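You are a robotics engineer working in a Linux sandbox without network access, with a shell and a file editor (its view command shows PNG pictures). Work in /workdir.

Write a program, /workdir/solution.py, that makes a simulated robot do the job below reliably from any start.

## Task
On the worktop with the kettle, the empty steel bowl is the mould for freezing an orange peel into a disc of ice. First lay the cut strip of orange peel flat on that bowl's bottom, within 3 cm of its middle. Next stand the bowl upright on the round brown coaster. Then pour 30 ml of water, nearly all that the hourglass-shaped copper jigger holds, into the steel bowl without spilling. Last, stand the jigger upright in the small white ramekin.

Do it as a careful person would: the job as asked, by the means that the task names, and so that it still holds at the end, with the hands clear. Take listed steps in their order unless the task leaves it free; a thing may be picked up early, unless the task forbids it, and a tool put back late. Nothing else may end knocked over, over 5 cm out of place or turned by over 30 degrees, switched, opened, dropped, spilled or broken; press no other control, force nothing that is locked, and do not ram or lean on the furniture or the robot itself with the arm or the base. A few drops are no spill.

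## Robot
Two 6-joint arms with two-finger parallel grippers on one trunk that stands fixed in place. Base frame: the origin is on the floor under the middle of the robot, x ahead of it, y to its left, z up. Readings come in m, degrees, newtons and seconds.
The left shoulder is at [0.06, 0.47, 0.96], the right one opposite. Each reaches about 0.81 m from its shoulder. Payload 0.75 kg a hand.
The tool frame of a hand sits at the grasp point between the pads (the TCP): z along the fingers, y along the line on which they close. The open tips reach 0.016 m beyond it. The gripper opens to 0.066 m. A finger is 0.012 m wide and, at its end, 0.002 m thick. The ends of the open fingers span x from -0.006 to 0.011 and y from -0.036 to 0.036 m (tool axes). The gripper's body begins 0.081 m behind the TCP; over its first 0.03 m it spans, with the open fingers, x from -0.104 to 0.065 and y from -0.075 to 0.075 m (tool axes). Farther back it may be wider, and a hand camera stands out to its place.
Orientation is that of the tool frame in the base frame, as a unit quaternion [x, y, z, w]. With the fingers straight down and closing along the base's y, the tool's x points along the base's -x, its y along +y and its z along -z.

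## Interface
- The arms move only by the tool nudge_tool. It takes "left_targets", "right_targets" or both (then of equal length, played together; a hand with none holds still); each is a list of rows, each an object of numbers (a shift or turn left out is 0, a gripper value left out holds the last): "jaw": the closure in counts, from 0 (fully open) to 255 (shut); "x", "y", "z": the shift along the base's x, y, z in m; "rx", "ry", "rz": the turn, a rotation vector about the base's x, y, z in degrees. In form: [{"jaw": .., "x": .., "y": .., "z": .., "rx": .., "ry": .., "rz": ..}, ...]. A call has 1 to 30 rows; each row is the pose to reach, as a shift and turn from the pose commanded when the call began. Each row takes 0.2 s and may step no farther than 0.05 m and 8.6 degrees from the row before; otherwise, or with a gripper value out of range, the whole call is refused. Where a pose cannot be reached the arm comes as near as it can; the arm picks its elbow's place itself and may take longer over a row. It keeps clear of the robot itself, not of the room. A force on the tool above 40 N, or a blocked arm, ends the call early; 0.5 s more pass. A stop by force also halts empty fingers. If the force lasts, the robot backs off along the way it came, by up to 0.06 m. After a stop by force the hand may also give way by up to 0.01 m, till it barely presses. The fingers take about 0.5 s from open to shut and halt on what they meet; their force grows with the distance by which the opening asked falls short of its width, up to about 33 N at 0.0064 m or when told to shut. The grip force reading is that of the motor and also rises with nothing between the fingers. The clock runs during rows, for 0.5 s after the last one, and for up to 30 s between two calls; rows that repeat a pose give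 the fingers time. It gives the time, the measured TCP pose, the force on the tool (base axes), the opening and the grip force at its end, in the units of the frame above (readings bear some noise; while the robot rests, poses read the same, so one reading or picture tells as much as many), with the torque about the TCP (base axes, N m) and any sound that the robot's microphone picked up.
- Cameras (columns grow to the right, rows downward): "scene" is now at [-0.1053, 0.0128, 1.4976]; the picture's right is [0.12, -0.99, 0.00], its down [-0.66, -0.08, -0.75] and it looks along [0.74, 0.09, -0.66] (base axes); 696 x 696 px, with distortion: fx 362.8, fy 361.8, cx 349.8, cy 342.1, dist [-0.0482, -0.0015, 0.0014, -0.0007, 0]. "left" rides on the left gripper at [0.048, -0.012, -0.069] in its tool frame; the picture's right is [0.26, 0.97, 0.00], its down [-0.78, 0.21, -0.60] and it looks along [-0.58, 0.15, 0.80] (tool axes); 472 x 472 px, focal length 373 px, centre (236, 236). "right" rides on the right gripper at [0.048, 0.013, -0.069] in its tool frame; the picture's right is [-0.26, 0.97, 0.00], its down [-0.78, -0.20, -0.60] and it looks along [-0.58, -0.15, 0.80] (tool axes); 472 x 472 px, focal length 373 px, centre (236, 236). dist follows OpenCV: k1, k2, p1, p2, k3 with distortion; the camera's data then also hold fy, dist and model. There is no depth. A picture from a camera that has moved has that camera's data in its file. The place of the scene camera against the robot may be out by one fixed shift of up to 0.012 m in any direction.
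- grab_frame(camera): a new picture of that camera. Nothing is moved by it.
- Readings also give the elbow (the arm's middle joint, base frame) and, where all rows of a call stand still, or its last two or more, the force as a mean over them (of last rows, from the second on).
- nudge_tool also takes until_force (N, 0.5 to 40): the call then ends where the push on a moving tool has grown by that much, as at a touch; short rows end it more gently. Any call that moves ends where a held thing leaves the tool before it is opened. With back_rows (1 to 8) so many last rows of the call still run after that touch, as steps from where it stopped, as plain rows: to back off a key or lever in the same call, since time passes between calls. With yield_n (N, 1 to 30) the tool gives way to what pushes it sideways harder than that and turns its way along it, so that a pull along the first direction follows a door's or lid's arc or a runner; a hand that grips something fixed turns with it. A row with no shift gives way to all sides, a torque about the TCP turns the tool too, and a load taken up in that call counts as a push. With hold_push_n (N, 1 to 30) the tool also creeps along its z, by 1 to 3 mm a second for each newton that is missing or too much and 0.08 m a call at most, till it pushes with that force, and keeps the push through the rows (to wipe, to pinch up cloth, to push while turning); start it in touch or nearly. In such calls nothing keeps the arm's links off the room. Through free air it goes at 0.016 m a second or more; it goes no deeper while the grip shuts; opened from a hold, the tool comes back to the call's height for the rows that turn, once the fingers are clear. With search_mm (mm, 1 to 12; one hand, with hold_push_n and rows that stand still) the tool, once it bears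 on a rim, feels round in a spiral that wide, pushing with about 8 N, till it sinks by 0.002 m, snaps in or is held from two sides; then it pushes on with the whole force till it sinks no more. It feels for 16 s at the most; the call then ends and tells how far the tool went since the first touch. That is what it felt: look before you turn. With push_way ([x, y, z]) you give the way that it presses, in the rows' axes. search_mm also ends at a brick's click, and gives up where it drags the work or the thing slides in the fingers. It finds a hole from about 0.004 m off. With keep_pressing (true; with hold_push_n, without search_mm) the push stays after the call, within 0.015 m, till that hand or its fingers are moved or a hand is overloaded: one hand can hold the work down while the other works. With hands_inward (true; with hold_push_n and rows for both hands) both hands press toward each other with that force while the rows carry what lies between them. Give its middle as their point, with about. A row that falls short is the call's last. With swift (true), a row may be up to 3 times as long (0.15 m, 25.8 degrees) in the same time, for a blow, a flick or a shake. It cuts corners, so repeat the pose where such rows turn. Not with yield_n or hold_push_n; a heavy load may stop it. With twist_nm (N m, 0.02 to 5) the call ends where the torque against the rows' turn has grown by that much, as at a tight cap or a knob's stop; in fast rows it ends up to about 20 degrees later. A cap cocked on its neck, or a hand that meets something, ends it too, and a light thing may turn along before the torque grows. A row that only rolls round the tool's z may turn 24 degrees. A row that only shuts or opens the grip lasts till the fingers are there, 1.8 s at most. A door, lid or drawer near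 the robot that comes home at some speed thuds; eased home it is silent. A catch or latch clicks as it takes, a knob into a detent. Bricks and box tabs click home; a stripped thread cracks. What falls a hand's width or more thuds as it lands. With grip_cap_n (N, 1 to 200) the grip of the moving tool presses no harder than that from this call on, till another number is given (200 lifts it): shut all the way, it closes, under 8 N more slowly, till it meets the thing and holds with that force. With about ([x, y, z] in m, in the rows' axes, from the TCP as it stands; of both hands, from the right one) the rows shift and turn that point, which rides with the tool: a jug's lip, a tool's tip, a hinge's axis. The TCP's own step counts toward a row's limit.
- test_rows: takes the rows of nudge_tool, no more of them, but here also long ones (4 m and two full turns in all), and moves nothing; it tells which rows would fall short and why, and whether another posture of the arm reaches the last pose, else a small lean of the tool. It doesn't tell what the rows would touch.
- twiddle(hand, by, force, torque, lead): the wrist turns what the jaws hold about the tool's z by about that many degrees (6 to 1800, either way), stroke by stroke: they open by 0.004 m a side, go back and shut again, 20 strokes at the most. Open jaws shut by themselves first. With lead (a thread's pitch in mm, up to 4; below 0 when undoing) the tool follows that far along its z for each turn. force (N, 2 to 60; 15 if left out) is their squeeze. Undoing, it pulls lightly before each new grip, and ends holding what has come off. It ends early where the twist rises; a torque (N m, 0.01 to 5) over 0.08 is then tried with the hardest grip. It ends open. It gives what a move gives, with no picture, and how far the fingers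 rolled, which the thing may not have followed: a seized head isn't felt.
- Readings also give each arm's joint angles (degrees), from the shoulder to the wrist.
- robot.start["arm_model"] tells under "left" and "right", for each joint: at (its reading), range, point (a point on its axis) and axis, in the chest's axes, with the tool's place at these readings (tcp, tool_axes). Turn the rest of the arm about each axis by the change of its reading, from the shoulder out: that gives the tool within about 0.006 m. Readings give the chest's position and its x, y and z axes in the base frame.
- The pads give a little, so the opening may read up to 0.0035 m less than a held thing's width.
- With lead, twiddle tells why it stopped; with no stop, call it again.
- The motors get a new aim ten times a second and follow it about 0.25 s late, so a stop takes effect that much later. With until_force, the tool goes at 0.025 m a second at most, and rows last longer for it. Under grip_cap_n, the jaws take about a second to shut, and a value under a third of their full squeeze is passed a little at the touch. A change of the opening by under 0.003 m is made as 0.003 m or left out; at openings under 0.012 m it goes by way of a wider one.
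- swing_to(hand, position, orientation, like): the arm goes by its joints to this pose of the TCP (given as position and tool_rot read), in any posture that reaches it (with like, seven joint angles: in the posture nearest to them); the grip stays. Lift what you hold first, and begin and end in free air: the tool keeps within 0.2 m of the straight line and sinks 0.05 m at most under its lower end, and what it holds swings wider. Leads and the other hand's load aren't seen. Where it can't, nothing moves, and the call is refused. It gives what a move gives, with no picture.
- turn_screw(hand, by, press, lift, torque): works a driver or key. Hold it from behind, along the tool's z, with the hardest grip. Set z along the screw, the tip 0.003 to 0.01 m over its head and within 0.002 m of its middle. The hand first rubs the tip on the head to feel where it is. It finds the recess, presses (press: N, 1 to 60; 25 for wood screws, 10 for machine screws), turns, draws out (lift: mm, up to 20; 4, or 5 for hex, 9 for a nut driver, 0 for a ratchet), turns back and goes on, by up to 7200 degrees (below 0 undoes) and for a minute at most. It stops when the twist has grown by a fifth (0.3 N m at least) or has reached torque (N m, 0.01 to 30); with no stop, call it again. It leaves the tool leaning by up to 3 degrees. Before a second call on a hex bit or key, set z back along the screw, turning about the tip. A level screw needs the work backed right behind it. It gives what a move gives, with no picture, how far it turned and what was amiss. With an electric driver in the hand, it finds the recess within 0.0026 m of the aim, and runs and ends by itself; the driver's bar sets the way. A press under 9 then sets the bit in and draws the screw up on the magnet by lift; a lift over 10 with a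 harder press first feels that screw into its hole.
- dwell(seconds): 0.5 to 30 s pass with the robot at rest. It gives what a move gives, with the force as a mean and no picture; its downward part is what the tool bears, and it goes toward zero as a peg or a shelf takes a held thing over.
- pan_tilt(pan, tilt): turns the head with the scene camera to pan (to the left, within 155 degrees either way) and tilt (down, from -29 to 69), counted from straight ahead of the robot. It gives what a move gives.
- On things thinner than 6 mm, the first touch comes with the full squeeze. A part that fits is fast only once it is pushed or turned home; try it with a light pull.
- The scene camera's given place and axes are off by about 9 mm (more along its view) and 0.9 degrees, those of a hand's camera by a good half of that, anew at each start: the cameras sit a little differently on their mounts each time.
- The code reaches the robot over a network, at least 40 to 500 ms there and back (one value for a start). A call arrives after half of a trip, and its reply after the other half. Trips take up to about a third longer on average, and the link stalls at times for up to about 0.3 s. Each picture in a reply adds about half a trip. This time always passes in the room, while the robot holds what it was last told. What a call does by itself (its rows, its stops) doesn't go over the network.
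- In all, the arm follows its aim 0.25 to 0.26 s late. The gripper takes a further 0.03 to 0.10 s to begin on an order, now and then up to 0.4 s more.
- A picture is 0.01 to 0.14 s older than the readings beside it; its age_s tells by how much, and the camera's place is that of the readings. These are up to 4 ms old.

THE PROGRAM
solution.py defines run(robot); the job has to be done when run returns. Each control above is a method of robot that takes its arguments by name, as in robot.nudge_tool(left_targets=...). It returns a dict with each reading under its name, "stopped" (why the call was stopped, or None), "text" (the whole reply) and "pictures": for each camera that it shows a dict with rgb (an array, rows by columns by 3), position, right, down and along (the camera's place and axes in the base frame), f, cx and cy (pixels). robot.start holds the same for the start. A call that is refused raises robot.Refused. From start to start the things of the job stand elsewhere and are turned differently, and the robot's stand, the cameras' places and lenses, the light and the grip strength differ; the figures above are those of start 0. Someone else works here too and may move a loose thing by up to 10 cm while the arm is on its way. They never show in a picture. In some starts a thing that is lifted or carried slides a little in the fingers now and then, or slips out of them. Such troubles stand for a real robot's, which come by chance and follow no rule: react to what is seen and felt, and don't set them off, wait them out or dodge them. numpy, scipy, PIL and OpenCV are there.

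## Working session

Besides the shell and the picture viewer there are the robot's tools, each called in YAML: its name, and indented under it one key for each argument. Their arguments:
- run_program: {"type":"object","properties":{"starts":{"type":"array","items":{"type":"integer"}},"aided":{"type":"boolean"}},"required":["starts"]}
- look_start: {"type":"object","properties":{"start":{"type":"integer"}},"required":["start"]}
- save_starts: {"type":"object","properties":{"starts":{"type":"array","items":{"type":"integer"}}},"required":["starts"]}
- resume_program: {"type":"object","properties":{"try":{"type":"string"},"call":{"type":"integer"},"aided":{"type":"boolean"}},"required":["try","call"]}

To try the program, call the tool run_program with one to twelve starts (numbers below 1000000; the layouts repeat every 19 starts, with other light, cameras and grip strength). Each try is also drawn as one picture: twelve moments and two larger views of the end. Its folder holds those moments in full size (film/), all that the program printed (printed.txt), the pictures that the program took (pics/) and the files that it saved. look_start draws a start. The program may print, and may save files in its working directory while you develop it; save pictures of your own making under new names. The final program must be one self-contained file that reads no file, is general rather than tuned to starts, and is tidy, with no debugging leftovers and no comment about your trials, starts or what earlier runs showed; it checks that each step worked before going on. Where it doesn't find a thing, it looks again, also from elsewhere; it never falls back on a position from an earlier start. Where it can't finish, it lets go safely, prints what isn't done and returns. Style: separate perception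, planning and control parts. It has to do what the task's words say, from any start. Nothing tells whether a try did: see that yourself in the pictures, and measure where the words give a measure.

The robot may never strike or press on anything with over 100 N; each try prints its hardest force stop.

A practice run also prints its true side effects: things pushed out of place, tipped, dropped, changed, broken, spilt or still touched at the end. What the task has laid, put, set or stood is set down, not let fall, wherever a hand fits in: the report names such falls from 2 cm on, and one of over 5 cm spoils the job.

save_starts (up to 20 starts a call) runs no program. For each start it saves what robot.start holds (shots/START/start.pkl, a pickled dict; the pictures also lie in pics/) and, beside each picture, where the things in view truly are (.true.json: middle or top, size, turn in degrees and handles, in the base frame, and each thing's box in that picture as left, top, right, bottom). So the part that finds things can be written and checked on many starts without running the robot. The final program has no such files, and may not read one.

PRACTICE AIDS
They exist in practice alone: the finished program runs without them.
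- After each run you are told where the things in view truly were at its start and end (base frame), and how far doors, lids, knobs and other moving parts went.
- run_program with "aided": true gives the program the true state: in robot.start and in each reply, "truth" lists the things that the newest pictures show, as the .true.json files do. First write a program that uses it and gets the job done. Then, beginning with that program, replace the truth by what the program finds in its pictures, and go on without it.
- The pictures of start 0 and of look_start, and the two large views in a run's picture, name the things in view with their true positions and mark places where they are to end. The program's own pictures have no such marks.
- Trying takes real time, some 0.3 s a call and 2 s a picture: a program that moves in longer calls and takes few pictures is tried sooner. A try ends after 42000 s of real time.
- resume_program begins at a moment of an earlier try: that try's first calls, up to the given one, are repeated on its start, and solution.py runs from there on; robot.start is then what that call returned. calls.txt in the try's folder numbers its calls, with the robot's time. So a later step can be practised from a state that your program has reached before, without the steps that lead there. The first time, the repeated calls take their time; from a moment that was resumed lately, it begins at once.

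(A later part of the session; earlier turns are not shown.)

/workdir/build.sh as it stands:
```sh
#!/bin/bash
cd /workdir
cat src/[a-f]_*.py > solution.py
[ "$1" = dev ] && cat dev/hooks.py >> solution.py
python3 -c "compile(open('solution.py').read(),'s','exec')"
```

```bash
cd /workdir; cat src/d_plan.py
```

```text
# ======================================================================================================
# Planning
# ======================================================================================================

JIGGER = SHAPES["jigger"]
MARGIN = 0.025          # clearance that is sought between a hand and other things
SAG = 0.01              # by so much a carried thing may slide down in the fingers
PEEL_OPENING, SLIDE_OPENING, BOWL_OPENING, JIGGER_OPENING = 0.066, 0.012, 0.04, 0.052
JIGGER_GRIP = 0.056     # height at which the jigger is gripped, just over its waist
JIGGER_WAIST = 0.024
JIGGER_TAPER = 0.336    # growth of its width with height there
THROW = 0.015           # the stream lands about so far ahead of the jigger's lip
POUR_STATIONS = 13
BOWL_BERTH = ((0.04, 0.06, 0.068, 0.094, 0.1), (0.02, 0.04, 0.067, 0.067, 0.008))     # least height by radius

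Plan = namedtuple("Plan", "cost poses")


def water_in_jigger(height, tilt=0.0):
    """Millilitres in the jigger when the water meets its lowest wall `height` over the foot."""
    step = 0.0002
    heights = np.arange(JIGGER_BOTTOM + step / 2, JIGGER.height, step)
    radii = JIGGER.radius_at(heights) - JIGGER_WALL
    shore = (heights - height) / np.tan(np.radians(max(tilt, 1e-3))) + JIGGER.radius_at(height) - JIGGER_WALL
    shore = np.clip(shore / radii, -1, 1)
    return 1e6 * step * float((radii ** 2 * (np.arccos(shore) - shore * np.sqrt(1 - shore ** 2))).sum())


def water_line(millilitres):
    """Height over the foot up to which so much water fills the upright jigger."""
    heights = np.linspace(JIGGER_BOTTOM, JIGGER.height, 40)
    return float(np.interp(millilitres, [water_in_jigger(height) for height in heights], heights))


def tilt_to_keep(millilitres):
    """Tilt at which the jigger pours out all but so much."""
    tilts = np.arange(85.0, 20.0, -0.5)
    return float(np.interp(millilitres, [water_in_jigger(JIGGER.height, tilt) + 1e-6 * (90 - tilt)
                                         for tilt in tilts], tilts))


def load_points(load):
    if load is None:
        return np.zeros((0, 3))
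    if load.name == "peel":
        return load.pose.to_outer(Shape.circle(-0.008, 0.032, 12))
    return load.pose.to_outer(SHAPES[load.name].surface(16))


def hold_for(tool, foot):
    """Pose in the tool frame of a thing that stands upright at `foot`."""
    return tool.inverse() @ standing(foot)


def facing(hold):
    """The same hold of a round thing, with its x axis turned the way that the fingers point."""
    return Pose(hold.p, hold.R @ about_z(heading(hold.R[2])))


def pouring_course(hold, tilt, way):
    """Tool poses in the bowl's frame that tilt the jigger towards the heading `way`, and the lip's mean height.

    They begin well over the rim; the stream lands in the middle, from as low as the jigger and the hand allow.
    """
    body = np.vstack(GRIPPER_PARTS + [finger_points(JIGGER_WAIST)] + [hold.to_outer(
        Shape.circle(h, JIGGER.radius_at(h), 12)) for h in np.linspace(0, JIGGER.height, 13)])
    lip, tools, heights = -THROW * level(way), [], []
    angles = np.linspace(0, tilt, POUR_STATIONS)
    for angle in angles:
        R = turn(angle * level(way + 90))
        tools.append(Pose(lip - R @ (JIGGER.radius * level(way) + JIGGER.height * UP), R) @ hold.inverse())
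        points = tools[-1].to_outer(body)
        heights.append((np.interp(np.hypot(points[:, 0], points[:, 1]), *BOWL_BERTH) - points[:, 2]).max())
    heights[0] = SHAPES["bowl"].height + MARGIN + SAG + JIGGER.height
    for k in range(1, len(angles)):
        heights[k] = max(heights[k:] + [heights[k - 1] - 0.003 * angles[1]])
    course = [tool.shifted(UP * height) for tool, height in zip(tools, heights)]
    return course, np.mean(heights[len(angles) // 2:])


class Planner:
    """Chooses poses and paths for one arm, clear of what the World holds."""

    def __init__(self, world, side):
        self.world, self.side = world, side

    def bearing(self, point):
        return heading(point - SHOULDERS[self.side])

    def _obstacles(self, skip):
        things = [(self.world.foot(name), SHAPES[name].radius, SHAPES[name].height)
                  for name in self.world.known if name not in skip and name in ("bowl", "jigger", "ramekin")]
        rows = [(*foot[:2], radius, foot[2] + height) for foot, radius, height in
                things + list(self.world.fixtures.values())]
        return np.array(rows).reshape(-1, 4)

    def _gauge(self, width, load, skip, floor):
        """A function that gives the clearance of the arm at some joint angles."""
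        hand = np.vstack(GRIPPER_PARTS + [finger_points(width), load_points(load)])
        x, y, radius, top = self._obstacles(skip).T

        def clearance(q):
            elbow, wrist, tool = arm_chain(self.side, q)
            points = np.vstack([tool.to_outer(hand), link_points(elbow, wrist)])
            beside = np.hypot(points[:, :1] - x, points[:, 1:2] - y) - radius
            above = points[:, 2:] - top
            apart = np.where((beside > 0) & (above > 0), np.hypot(beside, above), np.maximum(beside, above))
            return min(apart.min(initial=1), points[:, 2].min() - floor)

        return clearance

    def _best(self, options, now, width, load=None, skip=(), extra=None):
        """The cheapest of the options (cost, poses) that is in reach and clear, or None."""
        clearance, best = self._gauge(width, load, skip, TOP - MARGIN), None
        for cost, poses in sorted(options, key=lambda option: option[0]):
            if best and cost >= best.cost:
                break
            joints = np.array([joints_for(self.side, pose) for pose in poses])
            room = joint_room(joints)
            if room < 0 or np.abs(np.diff(joints, axis=0)).max(initial=0) > 60:
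                continue
            cost += 0.3 * max(0, 10 - room) + 0.012 * np.abs(joints[0] - now).sum()
            if best and cost >= best.cost:
                continue
            clear = min(clearance(q) for q in joints)
            cost += 300 * max(0, MARGIN - clear) + (extra(poses) if extra else 0)
            if clear > 0.002 and cost < (best.cost if best else 1e3):
                best = Plan(cost, poses)
        return best

    # ---- paths ----

    def straight(self, start, goal):
        """Joint angles along the straight line from the joint angles `start` to the pose `goal`."""
        first = tool_pose(self.side, start)
        distance, angle = first.apart(goal)
        parts = np.linspace(0, 1, int(max(distance / 0.012, angle / 4)) + 2)
        return np.array([start] + [joints_for(self.side, first.towards(goal, part)) for part in parts[1:]])

    def swept(self, start, goal):
        end = joints_for(self.side, goal)
        return np.linspace(start, end, int(np.abs(end - start).max() / 2.5) + 2)

    def _ways(self, start, goal, level_only):
        """Candidate paths as lists of legs, the lowest and shortest first."""
        first = tool_pose(self.side, start)
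        low, aside = max(first.p[2], goal.p[2]), np.cross(UP, unit(goal.p - first.p))
        stations = [[]]
        for rise in (0, 0.03, 0.06, 0.1, 0.15):
            ends = [Pose(at_height(pose.p, low + rise), pose.R) for pose in (first, goal)]
            stations += [ends, ends[:1], ends[1:]]
            stations += [[ends[0], ends[0].towards(ends[1], 0.5).shifted(aside * by), ends[1]]
                         for by in (0.05, -0.05, 0.11, -0.11)]
        for vias, kind in itertools.product(stations, (self.straight,) if level_only else (self.straight, self.swept)):
            legs, q = [], start
            for pose in vias + [goal]:
                legs.append(kind(q, pose))
                q = legs[-1][-1]
            yield legs

    def route(self, start, goal, width, load, skip=()):
        """Legs of joint angles that lead to `goal` clear of all things; a load stays level."""
        load = load and Load(load.name, load.pose.shifted(-SAG * load.pose.R[:, 2]))
        clearance = self._gauge(width, load, skip, TOP)
        ends = [start, joints_for(self.side, goal)]
        tight = [(tool_pose(self.side, q).p, clearance(q)) for q in ends]
        least_room = min(0, joint_room(np.array(ends))) - 2
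        best, best_spare = None, -0.012
        for legs in self._ways(start, goal, load is not None):
            path = np.vstack(legs)
            if joint_room(path) < least_room or np.abs(np.diff(path, axis=0)).max() > 20:
                continue
            spare = 1
            for q in path:
                here = tool_pose(self.side, q).p
                need = min([MARGIN] + [clear + 0.3 * np.linalg.norm(here - end) for end, clear in tight])
                spare = min(spare, clearance(q) - need)
                if spare <= best_spare:
                    break
            if spare > best_spare:
                best, best_spare = legs, spare
            if spare > -0.003:
                break
        if best is None:
            raise Trouble("there is no clear way for the %s arm" % self.side)
        return best

    # ---- poses ----

    def rest(self):
        return Pose(SHOULDERS[self.side] * [0, 1.06, 0] + [0.28, 0, TOP + 0.25], pointing(0, 88))

    def drawn_back(self, pose, by):
        """The pose that lies back along the fingers by that much, or as far as the arm reaches."""
        poses = [pose.shifted(-part * by * pose.R[:, 2]) for part in np.linspace(1, 0, 8)]
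        return next((back for back in poses if joint_room(joints_for(self.side, back)) > -4), pose)

    def aside(self, load, now):
        """A pose that keeps a load upright and the arm out of the scene camera's view of the things."""
        options = []
        for x, out, z, yaw in itertools.product((0.34, 0.42), (0.95, 0.8), (0.06, 0.14), range(0, 360, 20)):
            foot = np.array([x, out * SHOULDERS[self.side][1], TOP + z])
            options.append((10 * (x + z - out), [Pose(foot, about_z(yaw)) @ load.pose.inverse()]))
        return self._best(options, now, JIGGER_OPENING, load)

    def view_of(self, point, distance, pitch, mount, now):
        """A pose from which the hand's camera sees `point`, with the fingers about `pitch` below level."""
        target = mount.to_outer(unit([0, -0.15, 1]) * distance)
        options = []
        for more, swing, far in itertools.product((0, -10, -20, -30, 10), (0, 25, -25, 50, -50), (1, 1.25, 0.8)):
            R = pointing(self.bearing(point) + swing, pitch + more)
            pose = Pose(point - R @ (mount.p + (target - mount.p) * far), R)
            if pose.p[2] < TOP + 0.24:
                options.append((abs(more) / 5 + abs(swing) / 25 + 10 * abs(far - 1), [pose]))
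        return self._best(options, now, OPEN)

    def peel_pick(self, now):
        """Poses over and at the peel, leaning no more than its way into the bowl needs."""
        foot, options = self.world.foot("peel"), []
        for lean, turned, flip in itertools.product((0, 10, -10, 20, -20, 30, -30), (0, 10, -10, 20, -20), (0, 180)):
            R = pointing(self.world.peel_axis + turned + flip, 90 + lean)
            grasp = Pose(foot - TIP * R[:, 2] + UP * 0.006 * abs(np.sin(np.radians(lean))), R)
            options.append((abs(lean) / 4 + abs(turned) / 3, [grasp.shifted(UP * 0.065), grasp]))
        onward = {}

        def laying(poses):
            key = round(poses[1].R[2, 0], 2)
            if key not in onward:
                onward[key] = self.peel_lay(Load("peel", hold_for(poses[1], foot)), now)
            return onward[key].cost if onward[key] else 500

        return self._best(options, now, PEEL_OPENING, None, (), laying)

    def _rim_cost(self, poses):
        """Cost of the gripper's body coming near the bowl's rim at the second of these poses."""
        body = poses[1].to_outer(np.vstack(GRIPPER_PARTS)) - self.world.foot("bowl")
        near_rim = np.abs(np.hypot(body[:, 0], body[:, 1]) - SHAPES["bowl"].radius) < 0.022
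        spare = body[near_rim, 2].min(initial=1) - SHAPES["bowl"].height
        return 1e3 if spare < 0.003 else 400 * max(0, 0.015 - spare)

    def peel_lay(self, load, now):
        """Poses over the bowl and with the peel on its bottom."""
        bottom = self.world.foot("bowl") + UP * FLOORS["bowl"]
        outward, options = level(self.bearing(bottom)), []
        for yaw, short, tip in itertools.product(range(0, 360, 15), (0, 0.008), (0, 10, 20)):
            peel = Pose(bottom - short * outward, turn(-tip * np.cross(UP, outward)) @ about_z(yaw))
            lay = peel.shifted(UP * 0.03 * np.sin(np.radians(tip))) @ load.pose.inverse()
            options.append((300 * short + tip, [lay.shifted(UP * 0.078), lay]))
        return self._best(options, now, PEEL_OPENING, load, ("bowl",), self._rim_cost)

    def peel_slide(self, now):
        """Poses over a peel that lies in the bowl, with the fingertips on it, and with it in the bowl's middle."""
        foot, options = self.world.foot("peel"), []
        way = at_height(self.world.foot("bowl") - foot, 0)
        for lean, swing in itertools.product((0, 10, 20, 30), range(-90, 91, 30)):
            R = turn(-lean * level(self.bearing(foot) + 90)) @ pointing(self.bearing(foot) + swing, 90)
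            touch = Pose(foot + UP * 0.003 - TIP * R[:, 2], R)
            options.append((lean / 4 + 2 * abs(R[:, 1] @ unit(way)),
                            [touch.shifted(UP * 0.07 + way / 2), touch, touch.shifted(way)]))
        return self._best(options, now, SLIDE_OPENING, None, ("bowl",), self._rim_cost)

    def bowl_pick(self, now):
        """Poses over and at the bowl's rim, at a place from which it can be stood on the coaster."""
        foot, options = self.world.foot("bowl"), []
        for swing, lean, flip in itertools.product(range(-100, 101, 20), (6, 14, 22, 30), (90, -90)):
            inward = level(self.bearing(foot) + swing)
            R = turn(-lean * np.cross(UP, inward)) @ pointing(heading(inward) + flip, 90)
            grasp = Pose(foot - 0.0785 * inward + UP * 0.047, R)
            options.append((abs(swing) / 25 + (lean - 6) / 3, [grasp.shifted(-0.055 * R[:, 2]), grasp]))
        onward = {}

        def standing_cost(poses):
            key = round(poses[1].R[2, 1], 2)
            if key not in onward:
                load = Load("bowl", hold_for(poses[1], foot))
                onward[key] = self.bowl_stand(load, joints_for(self.side, poses[1]))
            return onward[key].cost if onward[key] else 1e3

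        return self._best(options, now, BOWL_OPENING, None, ("bowl",), standing_cost)

    def bowl_stand(self, load, now):
        """Poses over the coaster, with the bowl on it, and clear of its rim again."""
        foot = self.world.foot("coaster") + UP * FLOORS["coaster"]
        for x, y, radius, _ in self._obstacles(("bowl",)):
            spare = gap(foot, (x, y)) - radius - SHAPES["bowl"].radius
            foot = foot + unit(foot - [x, y, foot[2]]) * np.clip(0.018 - spare, 0, 0.006)
        options = []
        for yaw in range(0, 360, 10):
            stand = Pose(foot, about_z(yaw)) @ load.pose.inverse()
            options.append((0, [stand.shifted(UP * 0.03), stand, stand.shifted(-0.05 * stand.R[:, 2])]))
        return self._best(options, now, BOWL_OPENING, load, ("bowl",))

    def jigger_pick(self, now, tilt):
        """Poses before and at the jigger, for a hold that allows pouring (unless tilt is None) and standing it."""
        foot, options = self.world.foot("jigger"), []
        for swing, pitch in itertools.product(range(-72, 73, 8), (32, 38, 26)):
            R = pointing(self.bearing(foot) + swing, pitch)
            grasp = Pose(foot + UP * JIGGER_GRIP + 0.002 * level(self.bearing(foot) + swing), R)
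            options.append((abs(swing) / 25 + abs(pitch - 33) / 3,
                            [grasp.shifted(-0.075 * R[:, 2]), grasp.shifted(-0.035 * R[:, 2]), grasp]))
        onward = {}

        def later_cost(poses):
            q = joints_for(self.side, poses[-1])
            key = (round(poses[-1].R[2, 2], 2), q[3] > 0)
            if key not in onward:
                load = Load("jigger", hold_for(poses[-1], foot))
                plans = [self.jigger_stand(load, q)] + ([self.pour(load, q, tilt)] if tilt else [])
                onward[key] = sum(plan.cost if plan else 1e3 for plan in plans)
            return onward[key]

        in_ramekin = self.world.floor_under("jigger") > TOP + FLOORS["coaster"]
        return self._best(options, now, JIGGER_OPENING, None, ("jigger", "ramekin")[:1 + in_ramekin], later_cost)

    def pour(self, load, now, tilt):
        """Poses from upright over the bowl to `tilt`, at even steps, that pour into the hollow of the peel."""
        aim, hold, options = self.world.foot("bowl"), facing(load.pose), []
        if "peel" in self.world.known and gap(self.world.foot("peel"), aim) < 0.03:
            offset = at_height(self.world.foot("peel") - aim, 0)
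            aim = aim + offset * 0.012 / max(0.012, np.linalg.norm(offset))
        for way in (30, 45, 60, 75, 90, -30, -45, -60, -75, -90):
            course, fall = pouring_course(hold, tilt, way)
            for swing in range(-96, 97, 8):
                frame = Pose(aim, about_z(self.bearing(aim) + swing))
                options.append((abs(swing) / 40 + 400 * (fall - 0.08), [frame @ tool for tool in course]))
        return self._best(options, now, JIGGER_WAIST, load, ("bowl", "jigger"), self._stretch_cost)

    def _stretch_cost(self, poses):
        """Cost of a nearly straight elbow, at which the joints' friction reads as a force that stops the arm."""
        return 0.5 * max(0, 50 - min(joints_for(self.side, pose)[2] for pose in poses))

    def jigger_stand(self, load, now):
        """Poses over the ramekin, with the jigger in it, and drawn back from it."""
        foot = self.world.foot("ramekin") + UP * FLOORS["ramekin"]
        grip, options = facing(load.pose).inverse(), []
        for swing in range(-72, 73, 8):
            stand = Pose(foot, about_z(self.bearing(foot) + swing)) @ grip
            options.append((abs(swing) / 25,
                            [stand.shifted(UP * 0.065), stand, stand.shifted(UP * 0.012 - 0.075 * stand.R[:, 2])]))
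        return self._best(options, now, JIGGER_OPENING, None, ("jigger", "ramekin"))
```

```bash
cd /workdir; cat src/c_world.py; grep -n "peel" src/b_see.py; sed -n '/^SHAPES/,/^$/p' src/b_see.py
```

```text
# ======================================================================================================
# Perception: what is known of the things, the cameras and the joints
# ======================================================================================================

THINGS = ("peel", "bowl", "coaster", "jigger", "ramekin")
JOINT_SLOP = np.array([0.12, 0.2, 0.2, 0.5, 0.5, 0.6])      # share of a joint's error that varies with posture
Load = namedtuple("Load", "name pose")                      # a held thing and its pose in the tool frame


class World:
    """A Kalman filter over the errors of cameras and joints and the places of the things."""

    def __init__(self):
        spreads = {"room": [1.0], "scene camera": [0.012] * 3 + [1.0] * 3}
        for side in SHOULDERS:
            spreads[side + " camera"] = [0.007] * 3 + [0.55] * 3
            spreads[side + " joints"] = [0.7, 0.8, 0.8, 2, 2, 3]
            spreads[side + " slop"] = list(JOINT_SLOP)
        spreads.update({name: [1.0, 1.0] for name in THINGS})
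        ends = np.cumsum([len(spread) for spread in spreads.values()])
        self.slots = {key: np.arange(end - len(spreads[key]), end) for key, end in zip(spreads, ends)}
        self.state = np.zeros(ends[-1])
        self.covariance = np.diag(np.concatenate(list(spreads.values())) ** 2)
        self.known = set()          # things whose place on the worktop is known
        self.fixtures = {}          # other obstacles, as (foot, radius, height)
        self.loads = {side: None for side in SHOULDERS}
        self.peel_axis, self.peel_width = 0.0, 0.0

    def foot(self, name, state=None):
        return at_height((self.state if state is None else state)[self.slots[name]], self.floor_under(name))

    def floor_under(self, name):
        bearers = {"peel": ("bowl", "coaster"), "bowl": ("coaster",), "jigger": ("ramekin", "coaster")}
        for bearer in bearers.get(name, ()):
            apart = gap(self.state[self.slots[name]], self.state[self.slots[bearer]])
            if bearer in self.known and apart < SHAPES[bearer].radius:
                return self.floor_under(bearer) + FLOORS[bearer]
        return TOP

    def put(self, name, place, spread):
        self._blur(name, 0, spread)
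        self.state[self.slots[name]] = place[:2]
        self.known.add(name)

    def joint_errors(self, side, state=None):
        state = self.state if state is None else state
        return state[self.slots[side + " joints"]] + state[self.slots[side + " slop"]]

    def arm_moved(self, side, degrees):
        keep = np.exp(-degrees / 40)
        self._blur(side + " slop", keep, JOINT_SLOP * np.sqrt(1 - keep ** 2))

    def head_moved(self):
        self._blur("scene camera", 1, [0.005] * 3 + [0.5] * 3)

    def _blur(self, key, keep, spread):
        slot = self.slots[key]
        self.state[slot] *= keep
        self.covariance[slot] *= keep
        self.covariance[:, slot] *= keep
        self.covariance[slot, slot] += np.square(spread)

    def _slopes(self, keys, function, state):
        value = function(state)
        slopes = np.zeros((len(value), len(state)))
        for index in np.concatenate([self.slots[key] for key in keys]):
            nudged = state.copy()
            nudged[index] += 1e-4
            slopes[:, index] = (function(nudged) - value) / 1e-4
        return value, slopes

    def foresee(self, keys, function):
        """Value and covariance of a function of the state that depends on these slots."""
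        value, slopes = self._slopes(keys, function, self.state)
        return value, slopes @ self.covariance @ slopes.T

    def surprise(self, keys, misses):
        value, spread = self.foresee(keys, misses)
        return float(np.sqrt(value @ np.linalg.solve(spread + np.eye(len(value)), value)))

    def correct(self, keys, misses, softness=(None, None)):
        """Takes in a measurement; misses(state) is counted in its standard deviations.

        There is one pass for each softness: the size from which on a miss counts as an outlier.
        """
        state = self.state
        for soft in softness:
            value, slopes = self._slopes(keys, misses, state)
            noise = np.ones(len(value)) if soft is None else 1 + (value / soft) ** 2
            spread = slopes @ self.covariance @ slopes.T + np.diag(noise)
            gain = np.linalg.solve(spread, slopes @ self.covariance).T
            state = self.state + gain @ (slopes @ (state - self.state) - value)
        covariance = self.covariance - gain @ slopes @ self.covariance
        self.state, self.covariance = state, (covariance + covariance.T) / 2


class View:
    """A picture that is tied to the World: it is posed by the World's state and corrects it."""

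    WORKTOP = [(x, y) for x in (0.33, 0.53, 0.73) for y in (-0.4, -0.2, 0.0, 0.2, 0.4)]

    def __init__(self, picture, world, camera, mount):
        self.picture, self.world, self.camera, self.mount = picture, world, camera, mount
        self.carrier = picture.camera @ mount.inverse()
        self.keys = [camera + " camera"]
        if camera in SHOULDERS:
            self.keys += [camera + " joints", camera + " slop"]
            self.joints = joints_for(camera, self.carrier)
        self.sightings = {}
        self.repose()

    def mount_at(self, state):
        error = state[self.world.slots[self.camera + " camera"]]
        return Pose(error[:3], turn(error[3:])) @ self.mount

    def camera_at(self, state):
        if self.camera not in SHOULDERS:
            return self.carrier @ self.mount_at(state)
        return tool_pose(self.camera, self.joints + self.world.joint_errors(self.camera, state)) @ self.mount_at(state)

    def repose(self):
        self.picture.camera = self.camera_at(self.world.state)

    def hide(self, points, margin):
        if self.picture.camera.to_inner(points)[:, 2].min() > 0.005:
            self.picture.hide(self.picture.project(points), margin)

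    def use_fingers(self, width):
        """Corrects the hand camera's mount by where the fingers show; tells whether they were found."""
        mount = self.picture.camera = self.mount_at(self.world.state)
        shift = locate_fingers(self.picture, width)
        if shift is not None:
            seen = mount.to_inner(shift)

            def misses(state):
                return (self.mount_at(state).to_inner(np.zeros(3)) - seen) / 0.001

            if self.world.surprise(self.keys[:1], misses) < 5:
                self.world.correct(self.keys[:1], misses)
        self.repose()
        return shift is not None

    def use_straight_edges(self):
        """Corrects the camera's turn by the edges that run along the room's axes."""
        normals, mids, lengths = straight_edges(self.picture)
        keys = self.keys + ["room"]

        def slants(state):
            axes = about_z(state[self.world.slots["room"][0]]) @ self.camera_at(state).R
            return normals @ axes.T / np.sqrt(1.05 - (mids @ axes.T) ** 2)

        if len(lengths) < 2:
            return
        slant, spread = self.world.foresee(keys, lambda state: slants(state).ravel())
        noise = 0.004 + 0.35 / lengths
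        doubt = np.sqrt(np.diag(spread)).reshape(-1, 3)
        off = np.abs(slant).reshape(-1, 3) / np.hypot(doubt, noise[:, None])
        rows = np.flatnonzero((off.min(1) < 3) & (np.sort(off, axis=1)[:, 1] > 3))
        axes = off.argmin(1)[rows]
        if len(rows) >= 2 and (len(rows) >= 6 or doubt[rows, axes].max() < 0.025):
            noise = noise[rows] * np.sqrt(np.maximum(1, np.bincount(axes)[axes] / 10))
            self.world.correct(keys, lambda state: slants(state)[rows, axes] / noise, (4, 2, 1, 1))
            self.repose()

    def _points(self, name):
        foot = self.world.foot(name)
        return foot + (Shape.circle(0.005, 0.03, 8) if name == "peel" else SHAPES[name].surface())

    def _share_shown(self, name):
        points = self._points(name)
        return (self.picture.shows(self.picture.project(points))
                & (self.picture.camera.to_inner(points)[:, 2] > 0.02)).mean()

    def _measure(self, name, feet, reach, lifts, least):
        """A point of the thing as (its place, its height over the foot, its covariance), or None."""
        if name == "peel":
            patch = find_peel(self.picture, feet[0] + UP * 0.005, reach if len(feet) == 1 else 0.6)
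            if not (patch and patch.whole):
                return None
            way = patch.middle - self.picture.camera.p
            if self.camera in SHOULDERS or name not in self.world.known:
                self.world.peel_axis, self.world.peel_width = long_axis(patch.outline)
            return patch.middle, 0.005, np.outer(way, way) * 0.2 ** 2 + np.eye(3) * 0.0015 ** 2
        found = find_shape(self.picture, SHAPES[name], feet, reach, lifts)
        if not found or found[1] < least or found[0].quality < 0.3:
            return None
        if found[0].share < (0.12 if reach < 0.06 and found[0].quality > 0.85 else 0.2):
            return None
        seen = self.sightings[name] = found[0]
        if any(gap(seen.pose.p, foot) < radius for foot, radius, _ in self.world.fixtures.values()):
            return None
        return seen.pose.to_outer(UP * seen.middle), seen.middle, seen.covariance

    def _take_in(self, name, point, height, covariance):
        """Corrects the World by a measured point; only a clear sighting may tell it that a thing has moved."""
        camera, keys = self.picture.camera, self.keys + [name]
        seen = camera.to_inner(point)
        covariance = (camera.R.T @ covariance @ camera.R + np.outer(seen, seen) * 0.012 ** 2
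                      + np.eye(3) * (0.0007 + 0.002 * seen[2]) ** 2)
        whiten = np.linalg.inv(np.linalg.cholesky(covariance))

        def misses(state):
            return whiten @ (self.camera_at(state).to_inner(self.world.foot(name, state) + UP * height) - seen)

        if name not in self.world.known or self.world.surprise(keys, misses) > 4:
            sighting = self.sightings.get(name)
            if sighting and name in self.world.known and sighting.quality * min(sighting.share, 0.5) < 0.25:
                return False
            self.world.put(name, point, 0.1)
            if self.world.surprise(keys, misses) > 3:
                whiten = whiten / self.world.surprise(keys, misses)
        self.world.correct(keys, misses)
        self.repose()
        return True

    def _spot(self, name, wanted):
        """Looks for one thing: at its place, then round about, and on the whole worktop if it is lost."""
        found = None
        if name in self.world.known:
            foot, shown = self.world.foot(name), self._share_shown(name)
            _, spread = self.world.foresee(self.keys + [name],
                                           lambda state: self.camera_at(state).to_inner(self.world.foot(name, state)))
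            reach = np.clip(2.5 * np.sqrt(np.trace(spread)), 0.012, 0.05)
            lifts = np.arange(-1, 1.1, 0.5) * reach / 2 if reach > 0.02 else (0.0,)
            if shown > 0.15:
                found = self._measure(name, [foot], reach + 0.01 * (name == "peel"), lifts, 0.1)
            if not found and (wanted or shown > 0.7):
                found = self._measure(name, [foot], 0.125, (0.0,), 0.2)
        elif wanted:
            feet = sorted((at_height(spot, TOP) for spot in self.WORKTOP), key=lambda foot: gap(foot, (0.5, 0)))
            found = self._measure(name, feet, 0.1, (-0.01, 0.01), 0.17)
        return bool(found) and self._take_in(name, *found)

    def spot_things(self, wanted):
        """Takes in all things that show, the nearest first, and returns their names."""
        def distance(name):
            if name not in self.world.known:
                return 0 if name == "peel" else 10
            top = self._points(name)[:, 2].max()
            nested = 0.06 * (name in ("peel", "jigger"))
            return np.linalg.norm(at_height(self.world.foot(name), top) - self.picture.camera.p) - nested

        seen = set()
        for name in sorted(THINGS, key=distance):
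            if self._spot(name, name in wanted):
                seen.add(name)
                if name != "peel":
                    self.hide(self._points(name), 1)
        return seen

    def spot_fixtures(self):
        feet = [at_height(spot, TOP) for spot in self.WORKTOP + [(0.53, -0.6), (0.73, -0.6)]]
        kettle = find_shape(self.picture, SHAPES["kettle"], feet, 0.1)
        if kettle and kettle[1] > 0.08:
            self.world.fixtures["kettle"] = (kettle[0].pose.p, 0.11, 0.25)
        fruit = [patch.middle for area, patch in find_patches(self.picture, "fruit", TOP + 0.06)
                 if area > 0.004 and np.linalg.norm(patch.middle[:2]) < 1.1]
        if fruit:
            self.world.fixtures["fruit"] = (at_height(fruit[0], TOP), 0.115, 0.09)


class Eyes:
    """Takes pictures and brings the World up to date with them."""

    def __init__(self, link, world):
        self.link, self.world = link, world
        self.mounts = {}
        self.finger_checks = {side: 0 for side in SHOULDERS}

    def view(self, camera):
        """A new View in which the robot and what it holds are marked as hidden."""
        picture = Picture(self.link.picture(camera))
        if camera not in SHOULDERS:
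            view = View(picture, self.world, camera, Pose(np.zeros(3), picture.camera.R))
            for side in SHOULDERS:
                elbow, wrist, tool = arm_chain(side, self.true_joints(side))
                for part in [link_points(SHOULDERS[side], elbow), link_points(elbow, wrist)]:
                    view.hide(part, 2)
                for part in GRIPPER_PARTS:
                    view.hide(tool.to_outer(part), 2)
        else:
            if camera not in self.mounts:
                self.mounts[camera] = self.link.pose(camera).inverse() @ picture.camera
            view = View(picture, self.world, camera, self.mounts[camera])
            if self.finger_checks[camera] < 3 and self.link.width(camera) > 0.045 and not self.world.loads[camera]:
                self.finger_checks[camera] += view.use_fingers(self.link.width(camera))
        for side in [camera] if camera in SHOULDERS else SHOULDERS:
            tool = tool_pose(side, self.true_joints(side))
            for finger in (-1, 1):
                view.hide(tool.to_outer(finger_corners(self.link.width(side), finger)), 6 if side == camera else 2)
        return view

    def true_joints(self, side):
        return joints_for(side, self.link.pose(side)) + self.world.joint_errors(side)

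    def look(self, camera, *wanted):
        """Looks at all things, and harder for the wanted ones; returns the View and the names of those seen."""
        view = self.view(camera)
        for side, load in self.world.loads.items():
            if load and camera in (side, "scene"):
                self._check_load(view, side, load)
        if camera not in SHOULDERS:
            view.use_straight_edges()
        seen = view.spot_things(wanted)
        if camera in SHOULDERS:
            view.use_straight_edges()
        return view, seen

    def peel_between_fingers(self, side):
        picture = self.view(side).picture
        spots = box_points((0.008, 0.034), (-0.015, 0.015), (TIP - 0.006, TIP + 0.006))
        pixels = picture.project(tool_pose(side, self.true_joints(side)).to_outer(spots))
        return picture.look_up(np.maximum(picture.materials["peel"], picture.materials["fruit"]), pixels).mean() > 0.15

    def _check_load(self, view, side, load):
        """Follows a held thing that has slid in the fingers, and marks it as hidden."""
        tool = tool_pose(side, self.true_joints(side))
        if load.name == "peel":
            view.hide((tool @ load.pose).to_outer(box_points((-0.035, 0.035), (-0.025, 0.025), (0, 0.01))), 3)
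            return
        shape, pose = SHAPES[load.name], tool @ load.pose
        seen = None
        if load.name == "jigger" and view.camera == side:
            seen = fit_shape(view.picture, shape, pose, [0.003] * 3 + [3, 5], 0.004)
        elif load.name == "bowl" and view.camera == "scene":
            seen = fit_shape(view.picture, shape, pose, [0.01, 0.01, 0.002, 3, 3], 0.015)
        if seen and seen.quality > (0.2 if load.name == "jigger" else 0.6):
            pose = seen.pose
            self.world.loads[side] = Load(load.name, tool.inverse() @ pose)
        view.hide(pose.to_outer(shape.surface()), 3)


56:            "peel": band(chroma, 0.36, 3, 0.12) * band(hue, 69, 95, 4) * band(light, -1.5, 1, 0.2),
359:def find_peel(picture, near, reach):
360:    """The Patch of the peel within `reach` of the point `near`, or None."""
361:    for area, patch in find_patches(picture, "peel", near[2]):
SHAPES = {
    "bowl": Shape([(0, 0.045), (0.008, 0.062), (0.022, 0.074), (0.04, 0.079), (0.055, 0.081)],
                  rings=[(0.055, 0.081)], sides=[], probes=[(0.055, 0.072), (0.055, 0.045)],
                  material="steel", weights=(1, 0, 0), faint=0.09, grain=0.005),
    "coaster": Shape([(0, 0.05), (0.006, 0.05)], rings=[(0.004, 0.05)], sides=[],
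                     probes=[(0.006, 0.042), (0.006, 0.022)],
                     material="cork", weights=(0.4, 2, 2), faint=0.15, grain=0.004),
    "ramekin": Shape([(0, 0.041), (0.04, 0.0443), (0.046, 0.0448)],
                     rings=[(0.046, 0.041), (0.045, 0.0448), (0.001, 0.041)], sides=[(0.006, 0.04)],
                     probes=[(0.046, 0.03), (0.02, 0.035)],
                     material="china", weights=(1, 0, 0), faint=0.03, grain=0.003),
    "jigger": Shape([(0, 0.0195), (0.0467, 0.0107), (0.0507, 0.0107), (0.121, 0.0225)],
                    rings=[(0.121, 0.0225), (0, 0.0195)], sides=[(0.003, 0.044), (0.054, 0.119)],
                    probes=[(0.012, 0.013), (0.03, 0.01), (0.065, 0.01), (0.085, 0.012)],
                    material="copper", weights=(0.6, 2, 2), faint=0.12, grain=0.003),
    "kettle": Shape([(0, 0.0895), (0.02, 0.0895), (0.021, 0.078), (0.06, 0.076), (0.215, 0.06)],
                    rings=[(0.001, 0.0895), (0.215, 0.06)], sides=[(0.07, 0.19)], probes=[(0.012, 0.086), (0.218, 0.03)],
                    material="black", weights=(1, 0, 0), faint=0.15, grain=0.008),
}
FLOORS = {"bowl": 0.003, "coaster": 0.006, "ramekin": 0.008}     # height at which they bear other things
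```

```bash
cd /workdir; cat dev/hooks.py dev/x12.py dev/mkx.py; ls runs/044_start69/ runs/044_start69/pics | head -70; grep -n "peel" runs/044_start69/dev.txt | cut -c1-200 | head -30
```

```text
# ---------------- development hooks ----------------
import pickle, copy, time as _time, traceback
_N = {'bowl': 'steel cube bowl', 'coaster': 'coaster', 'ramekin': 'ramekin', 'jigger': 'tall copper jigger', 'peel': 'orange peel'}
_S = dict(truth={}, calls=0, looks=[], moves=[], job=None)
_LOG = open('dev.txt', 'w')
def _p(*a):
    print('[%d %.0fs]' % (_S['calls'], _S['job'].link.readings['time']), *a, file=_LOG); _LOG.flush()
def _mm(v): return '(' + ' '.join('%.0f' % x for x in np.asarray(v) * 1000) + ')'
def _f1(v): return '(' + ' '.join('%.1f' % x for x in v) + ')'
_call = Link.call
def _call2(self, control, **kw):
    _S['calls'] += 1
    r = _call(self, control, **kw)
    for t in r.get('truth', []): _S['truth'][t['name']] = dict(t, at=_S['calls'])
    if r.get('stopped') or any('reach' in k or 'sound' in k or 'heard' in k for k in r): _p('!!!', r['text'][:300].replace('\n', ' | '))
    if control == 'grab_frame': _S['pic'] = r['pictures'][kw['camera']]
    if control == 'nudge_tool':
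        a = _S['job'].arms['left' if 'left_targets' in kw else 'right']
        _S['moves'].append((_S['calls'], a.side, a.aim.copy(), a.lead.copy(), joints_for(a.side, self.pose(a.side)), r[a.side + '_ft_force'], r[a.side + '_width']))
    return r
Link.call = _call2
_find = find_shape
def find_shape(picture, shape, feet, reach, lifts=(0.0,)):
    r = _find(picture, shape, feet, reach, lifts)
    _S.setdefault('finds', []).append('%s%s%s' % ([k for k in SHAPES if SHAPES[k] is shape][0][0], 'W' if reach > 0.06 else '', ':%.2f/%.2f/%.2f' % (r[1], r[0].quality, r[0].share) if r else ':-'))
    return r
_put = World.put
def _put2(self, name, place, spread):
    _p('   put', name, np.round(place, 3), 'was', self.foot(name).round(3) if name in self.known else None); _put(self, name, place, spread)
World.put = _put2
_look = Eyes.look
def _look2(self, camera, *wanted):
    _S['finds'] = []; w = self.world
    pre = dict(world=copy.deepcopy(w.__dict__), mounts=dict(self.mounts), checks=dict(self.finger_checks), readings={k: v for k, v in self.link.readings.items() if k not in ('pictures', 'text')})
    before = {s: tool_pose(s, self.true_joints(s)) for s in SHOULDERS}
    v, seen = _look(self, camera, *wanted)
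    _S['looks'].append(dict(pre, call=_S['calls'], camera=camera, wanted=wanted, pic=_S['pic'], truth=dict(_S['truth'])))
    s = ' '.join(n[0] + _mm((w.foot(n) - _S['truth'][_N[n]]['centre'])[:2]) if _N[n] in _S['truth'] else n[0] for n in THINGS if n in seen)
    if camera != 'scene':
        now = tool_pose(camera, self.true_joints(camera))
        s += ' | d' + _mm(now.p - before[camera].p) + _f1(rotvec(now.R @ before[camera].R.T)) + ' je' + _f1(w.joint_errors(camera))
    for side, load in w.loads.items():
        if load:
            P = tool_pose(side, self.true_joints(side)) @ load.pose; t = _S['truth'].get(_N[load.name])
            mid = P.to_outer(UP * (SHAPES[load.name].height / 2 if load.name != 'peel' else 0.004))
            s += ' | held tilt %.1f' % angle_between(P.R[:, 2], UP) + (' true %s err %s' % (t.get('tilt'), _mm(mid - t['centre'])) if t and t['at'] == _S['calls'] else '')
    _p('look', camera, wanted, s, '|', ' '.join(_S['finds']))
    return v, seen
Eyes.look = _look2
def _wrap(cls, name, after=None):
    f = getattr(cls, name)
    def g(self, *a, **k):
        if after is None: _p('>>', name)
        r = f(self, *a, **k)
        if after: after(self, r, *a, **k)
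        return r
    setattr(cls, name, g)
for _n in ('survey', 'lay_peel', 'pick_peel', 'stand_bowl', 'pick_bowl', 'pour_water', 'pick_jigger', 'stand_jigger', 'recover', 'put_back', 'find', 'let_go'): _wrap(Job, _n)
_wrap(Arm, 'glide', lambda s, r, goal, *a, **k: _p('   glide', s.side, goal.p.round(3), 'err', _mm(s.pose.p - goal.p), '%.1f' % s.pose.apart(goal)[1]))
_wrap(Arm, 'travel', lambda s, r, goal, *a, **k: _p('   travel', s.side, goal.p.round(3), 'err', _mm(s.pose.p - goal.p), 'q', s.joints.round()))
_wrap(Arm, 'lower', lambda s, r, goal, *a, **k: _p('   lower', r, 'err', _mm(s.pose.p - goal.p)))
_wrap(Arm, 'set_jaws', lambda s, r, *a, **k: _p('   jaws', a, s.width, s.link.readings[s.side + '_gripper_force']))
_wrap(Job, 'measure_water', lambda s, r, *a: (_p('WATER', r), print('water', r)))
_wh = water_height
def water_height(*a):
    r = _wh(*a); _p('   water height', r); return r
_print = print
def run(robot):
    job = _S['job'] = Job(robot)
    global print
    def print(*a, **k):
        _print(*a, **k)
        if 'file' not in k: _p('PRINT', *a)
    try: job.run()
    except Exception: _print(traceback.format_exc()[-1500:])
    _print('calls', _S['calls'], 'time', job.link.readings['time'], 'water', job.water)
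    pickle.dump(dict(looks=[{k: _plain(v) for k, v in l.items()} for l in _S['looks']], moves=_S['moves']), open('looks.pkl', 'wb'))
def _plain(v):
    if isinstance(v, Pose): return ('Pose', v.p, v.R)
    if isinstance(v, Load): return ('Load', v.name, _plain(v.pose))
    if isinstance(v, dict): return {k: _plain(x) for k, x in v.items()}
    return v

_pw, _sj = Job.pour_water, Job.stand_jigger
_shots = []
_wrap(Arm, 'sweep', lambda s, r, poses, *a, **k: _p('   sweep', s.side, poses[-1].p.round(3), 'err', _mm(s.pose.p - poses[-1].p), s.link.readings[s.side + '_ft_force']))
_wrap(Arm, 'dash', lambda s, r, goal, *a, **k: _p('   dash', s.side, goal.p.round(3), 'err', _mm(s.pose.p - goal.p)))
_tt = Job.tilt_through
def _tt2(job, arm, stations, pace, stride):
    t = job.link.readings['time']; r = _tt(job, arm, stations, pace, stride)
    _p('tilt_through', pace, 'took %.1f' % (job.link.readings['time'] - t), 'tilt %.1f' % arm.load_tilt)
    if pace == POUR_PACE:
        _S['t0'] = job.link.readings['time']; b = job.world.foot('bowl')
        lips = [s.to_outer(Shape.circle(JIGGER.height, JIGGER.radius, 36)) for s in stations]
        _p('LIPS', ' '.join(_mm(l[l[:, 2].argmin()] - b) for l in lips), 'heading %.0f' % heading(stations[-1].R[:, 2]), 'peel', _mm(job.world.foot('peel') - b), job.world.peel_axis)
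    return r
Job.tilt_through = _tt2
def _sj2(job):
    _sj(job); _print('ending took %.1f' % (job.link.readings['time'] - _S['t0']))
Job.stand_jigger = _sj2
import sys, pickle, subprocess
L12 = [31, 50, 69, 88, 107, 126, 145, 164, 183, 202, 221, 240, 259, 278, 297, 316, 335, 354, 373, 430, 449, 468, 487, 506]
def make(VAR, script='x13.py'):
    KEYS = {}
    for s in VAR:
        P = pickle.load(open('/workdir/shots/%d/start.pkl' % s, 'rb'))['pictures']['scene']; KEYS[s] = (float(P['f']), float(P['cx']))
    subprocess.run('cd /workdir; ./build.sh dev', shell=True)
    open('/workdir/solution.py', 'a').write('\nKEYS = %r\nVAR = %r\n' % (KEYS, VAR) + open('/workdir/dev/' + script).read())
    compile(open('/workdir/solution.py').read(), 's', 'exec'); print(list(VAR))
runs/044_start69/:
calls.txt
dev.txt
film
film.png
pics
printed.txt
shots.pkl
solution.py

runs/044_start69/pics:
000_left.json
000_left.png
000_right.json
000_right.png
000_scene.json
000_scene.png
002_scene.json
002_scene.png
003_left.json
003_left.png
007_right.json
007_right.png
009_scene.json
009_scene.png
010_scene.json
010_scene.png
015_left.json
015_left.png
020_scene.json
020_scene.png
021_left.json
021_left.png
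022_scene.json
022_scene.png
026_scene.json
026_scene.png
032_left.json
032_left.png
044_left.json
044_left.png
048_left.json
048_left.png
057_scene.json
057_scene.png
058_left.json
058_left.png
059_left.json
059_left.png
065_scene.json
065_scene.png
074_left.json
074_left.png
075_scene.json
075_scene.png
078_scene.json
078_scene.png
079_left.json
079_left.png
081_left.json
081_left.png
090_scene.json
090_scene.png
093_scene.json
093_scene.png
106_left.json
106_left.png
111_left.json
111_left.png
114_scene.json
8:[9 8s]    put peel [0.381 0.123 0.915] was None
13:[9 8s] look scene ('peel', 'bowl', 'coaster', 'jigger', 'ramekin') p(-1 -7) b(-1 -6) c(-3 -8) j(-1 -11) r(-1 -10) | bW:0.59/0.93/1.00 cW:0.59/0.93/1.00 jW:0.62/0.97/1.00 rW:0.36/0.73/1.00
14:[9 8s] >> lay_peel
17:[13 17s] look left ('peel', 'bowl', 'coaster') p(10 -4) b(11 -2) c(9 -4) r(9 -6) | d(1 -1 -0)(0.0 -0.4 -0.3) je(-0.1 -0.2 -0.1 -1.5 -1.7 0.9) | b:0.37/0.80/0.38 c:0.61/0.93/1.00 r:0.43/0.82/1.00
18:[13 17s] >> pick_peel
21:[17 24s] look scene ('peel',) b(12 -2) c(9 -4) j(9 -7) r(9 -6) | j:0.62/0.97/1.00 c:0.54/0.92/0.64 r:0.34/0.71/1.00 b:0.12/0.69/0.20
22:[18 24s] look left ('peel',) c(5 -3) | d(2 -0 -0)(-0.3 -0.1 -0.1) je(0.0 -0.2 -0.1 -1.7 -2.0 1.1) | c:0.54/0.97/0.56 b:0.18/0.84/0.16
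24:[19 24s] look scene ('peel',) b(9 -2) c(5 -3) j(6 -6) r(6 -5) | j:0.62/0.97/1.00 c:0.51/0.92/0.64 r:0.36/0.74/1.00 b:0.12/0.66/0.23
27:[22 31s] look scene ('peel',) p(8 -3) b(8 -2) c(5 -3) j(6 -6) r(6 -6) | j:0.62/0.97/1.00 c:0.60/0.94/1.00 b:0.55/0.93/1.00 r:0.37/0.74/1.00
30:[27 39s] look left ('peel',) c(5 -3) | d(1 -0 -0)(-0.1 -0.2 -0.0) je(0.1 -0.1 -0.1 -1.7 -2.0 1.1) | c:0.48/0.97/0.54 b:-
43:[58 76s]    put peel [0.535 0.333 0.916] was None
46:[62 82s] look left ('peel',) p(7 -2) b(6 -4) | d(1 0 0)(-0.0 -0.3 -0.1) je(0.1 -0.0 -0.2 -1.3 -2.2 1.3) | b:0.33/0.78/0.29
73:[94 126s]    put peel [0.48  0.07  0.915] was None
74:[94 126s] look left ('bowl', 'peel') p(7 -7) b(6 -4) r(5 -7) | d(-1 1 1)(0.1 0.3 0.0) je(0.1 -0.1 -0.3 -1.9 -1.6 1.1) | b:0.51/0.81/0.82 r:0.44/0.79/1.00
104:[133 182s] snap 1798950228.1 {'name': 'orange peel', 'centre': [0.465, 0.081, 0.924], 'corners': [[0.491, 0.097, 0.925], [0.476, 0.112, 0.928], [0.436, 0.069, 0.926], [0.466, 0.054, 0.927]], 'top_
105:[138 188s] snap 1798950376.4 {'name': 'orange peel', 'centre': [0.465, 0.081, 0.924], 'corners': [[0.491, 0.097, 0.925], [0.476, 0.112, 0.928], [0.436, 0.069, 0.926], [0.466, 0.054, 0.927]], 'top_
106:[141 196s] snap 1798951236.6 {'name': 'orange peel', 'centre': [0.465, 0.081, 0.924], 'corners': [[0.491, 0.097, 0.925], [0.476, 0.112, 0.928], [0.436, 0.069, 0.926], [0.465, 0.054, 0.927]], 'top_
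107:[143 199s] snap 1798951499.6 {'name': 'orange peel', 'centre': [0.465, 0.081, 0.924], 'corners': [[0.492, 0.096, 0.925], [0.477, 0.112, 0.928], [0.436, 0.069, 0.926], [0.465, 0.054, 0.927]], 'top_
```

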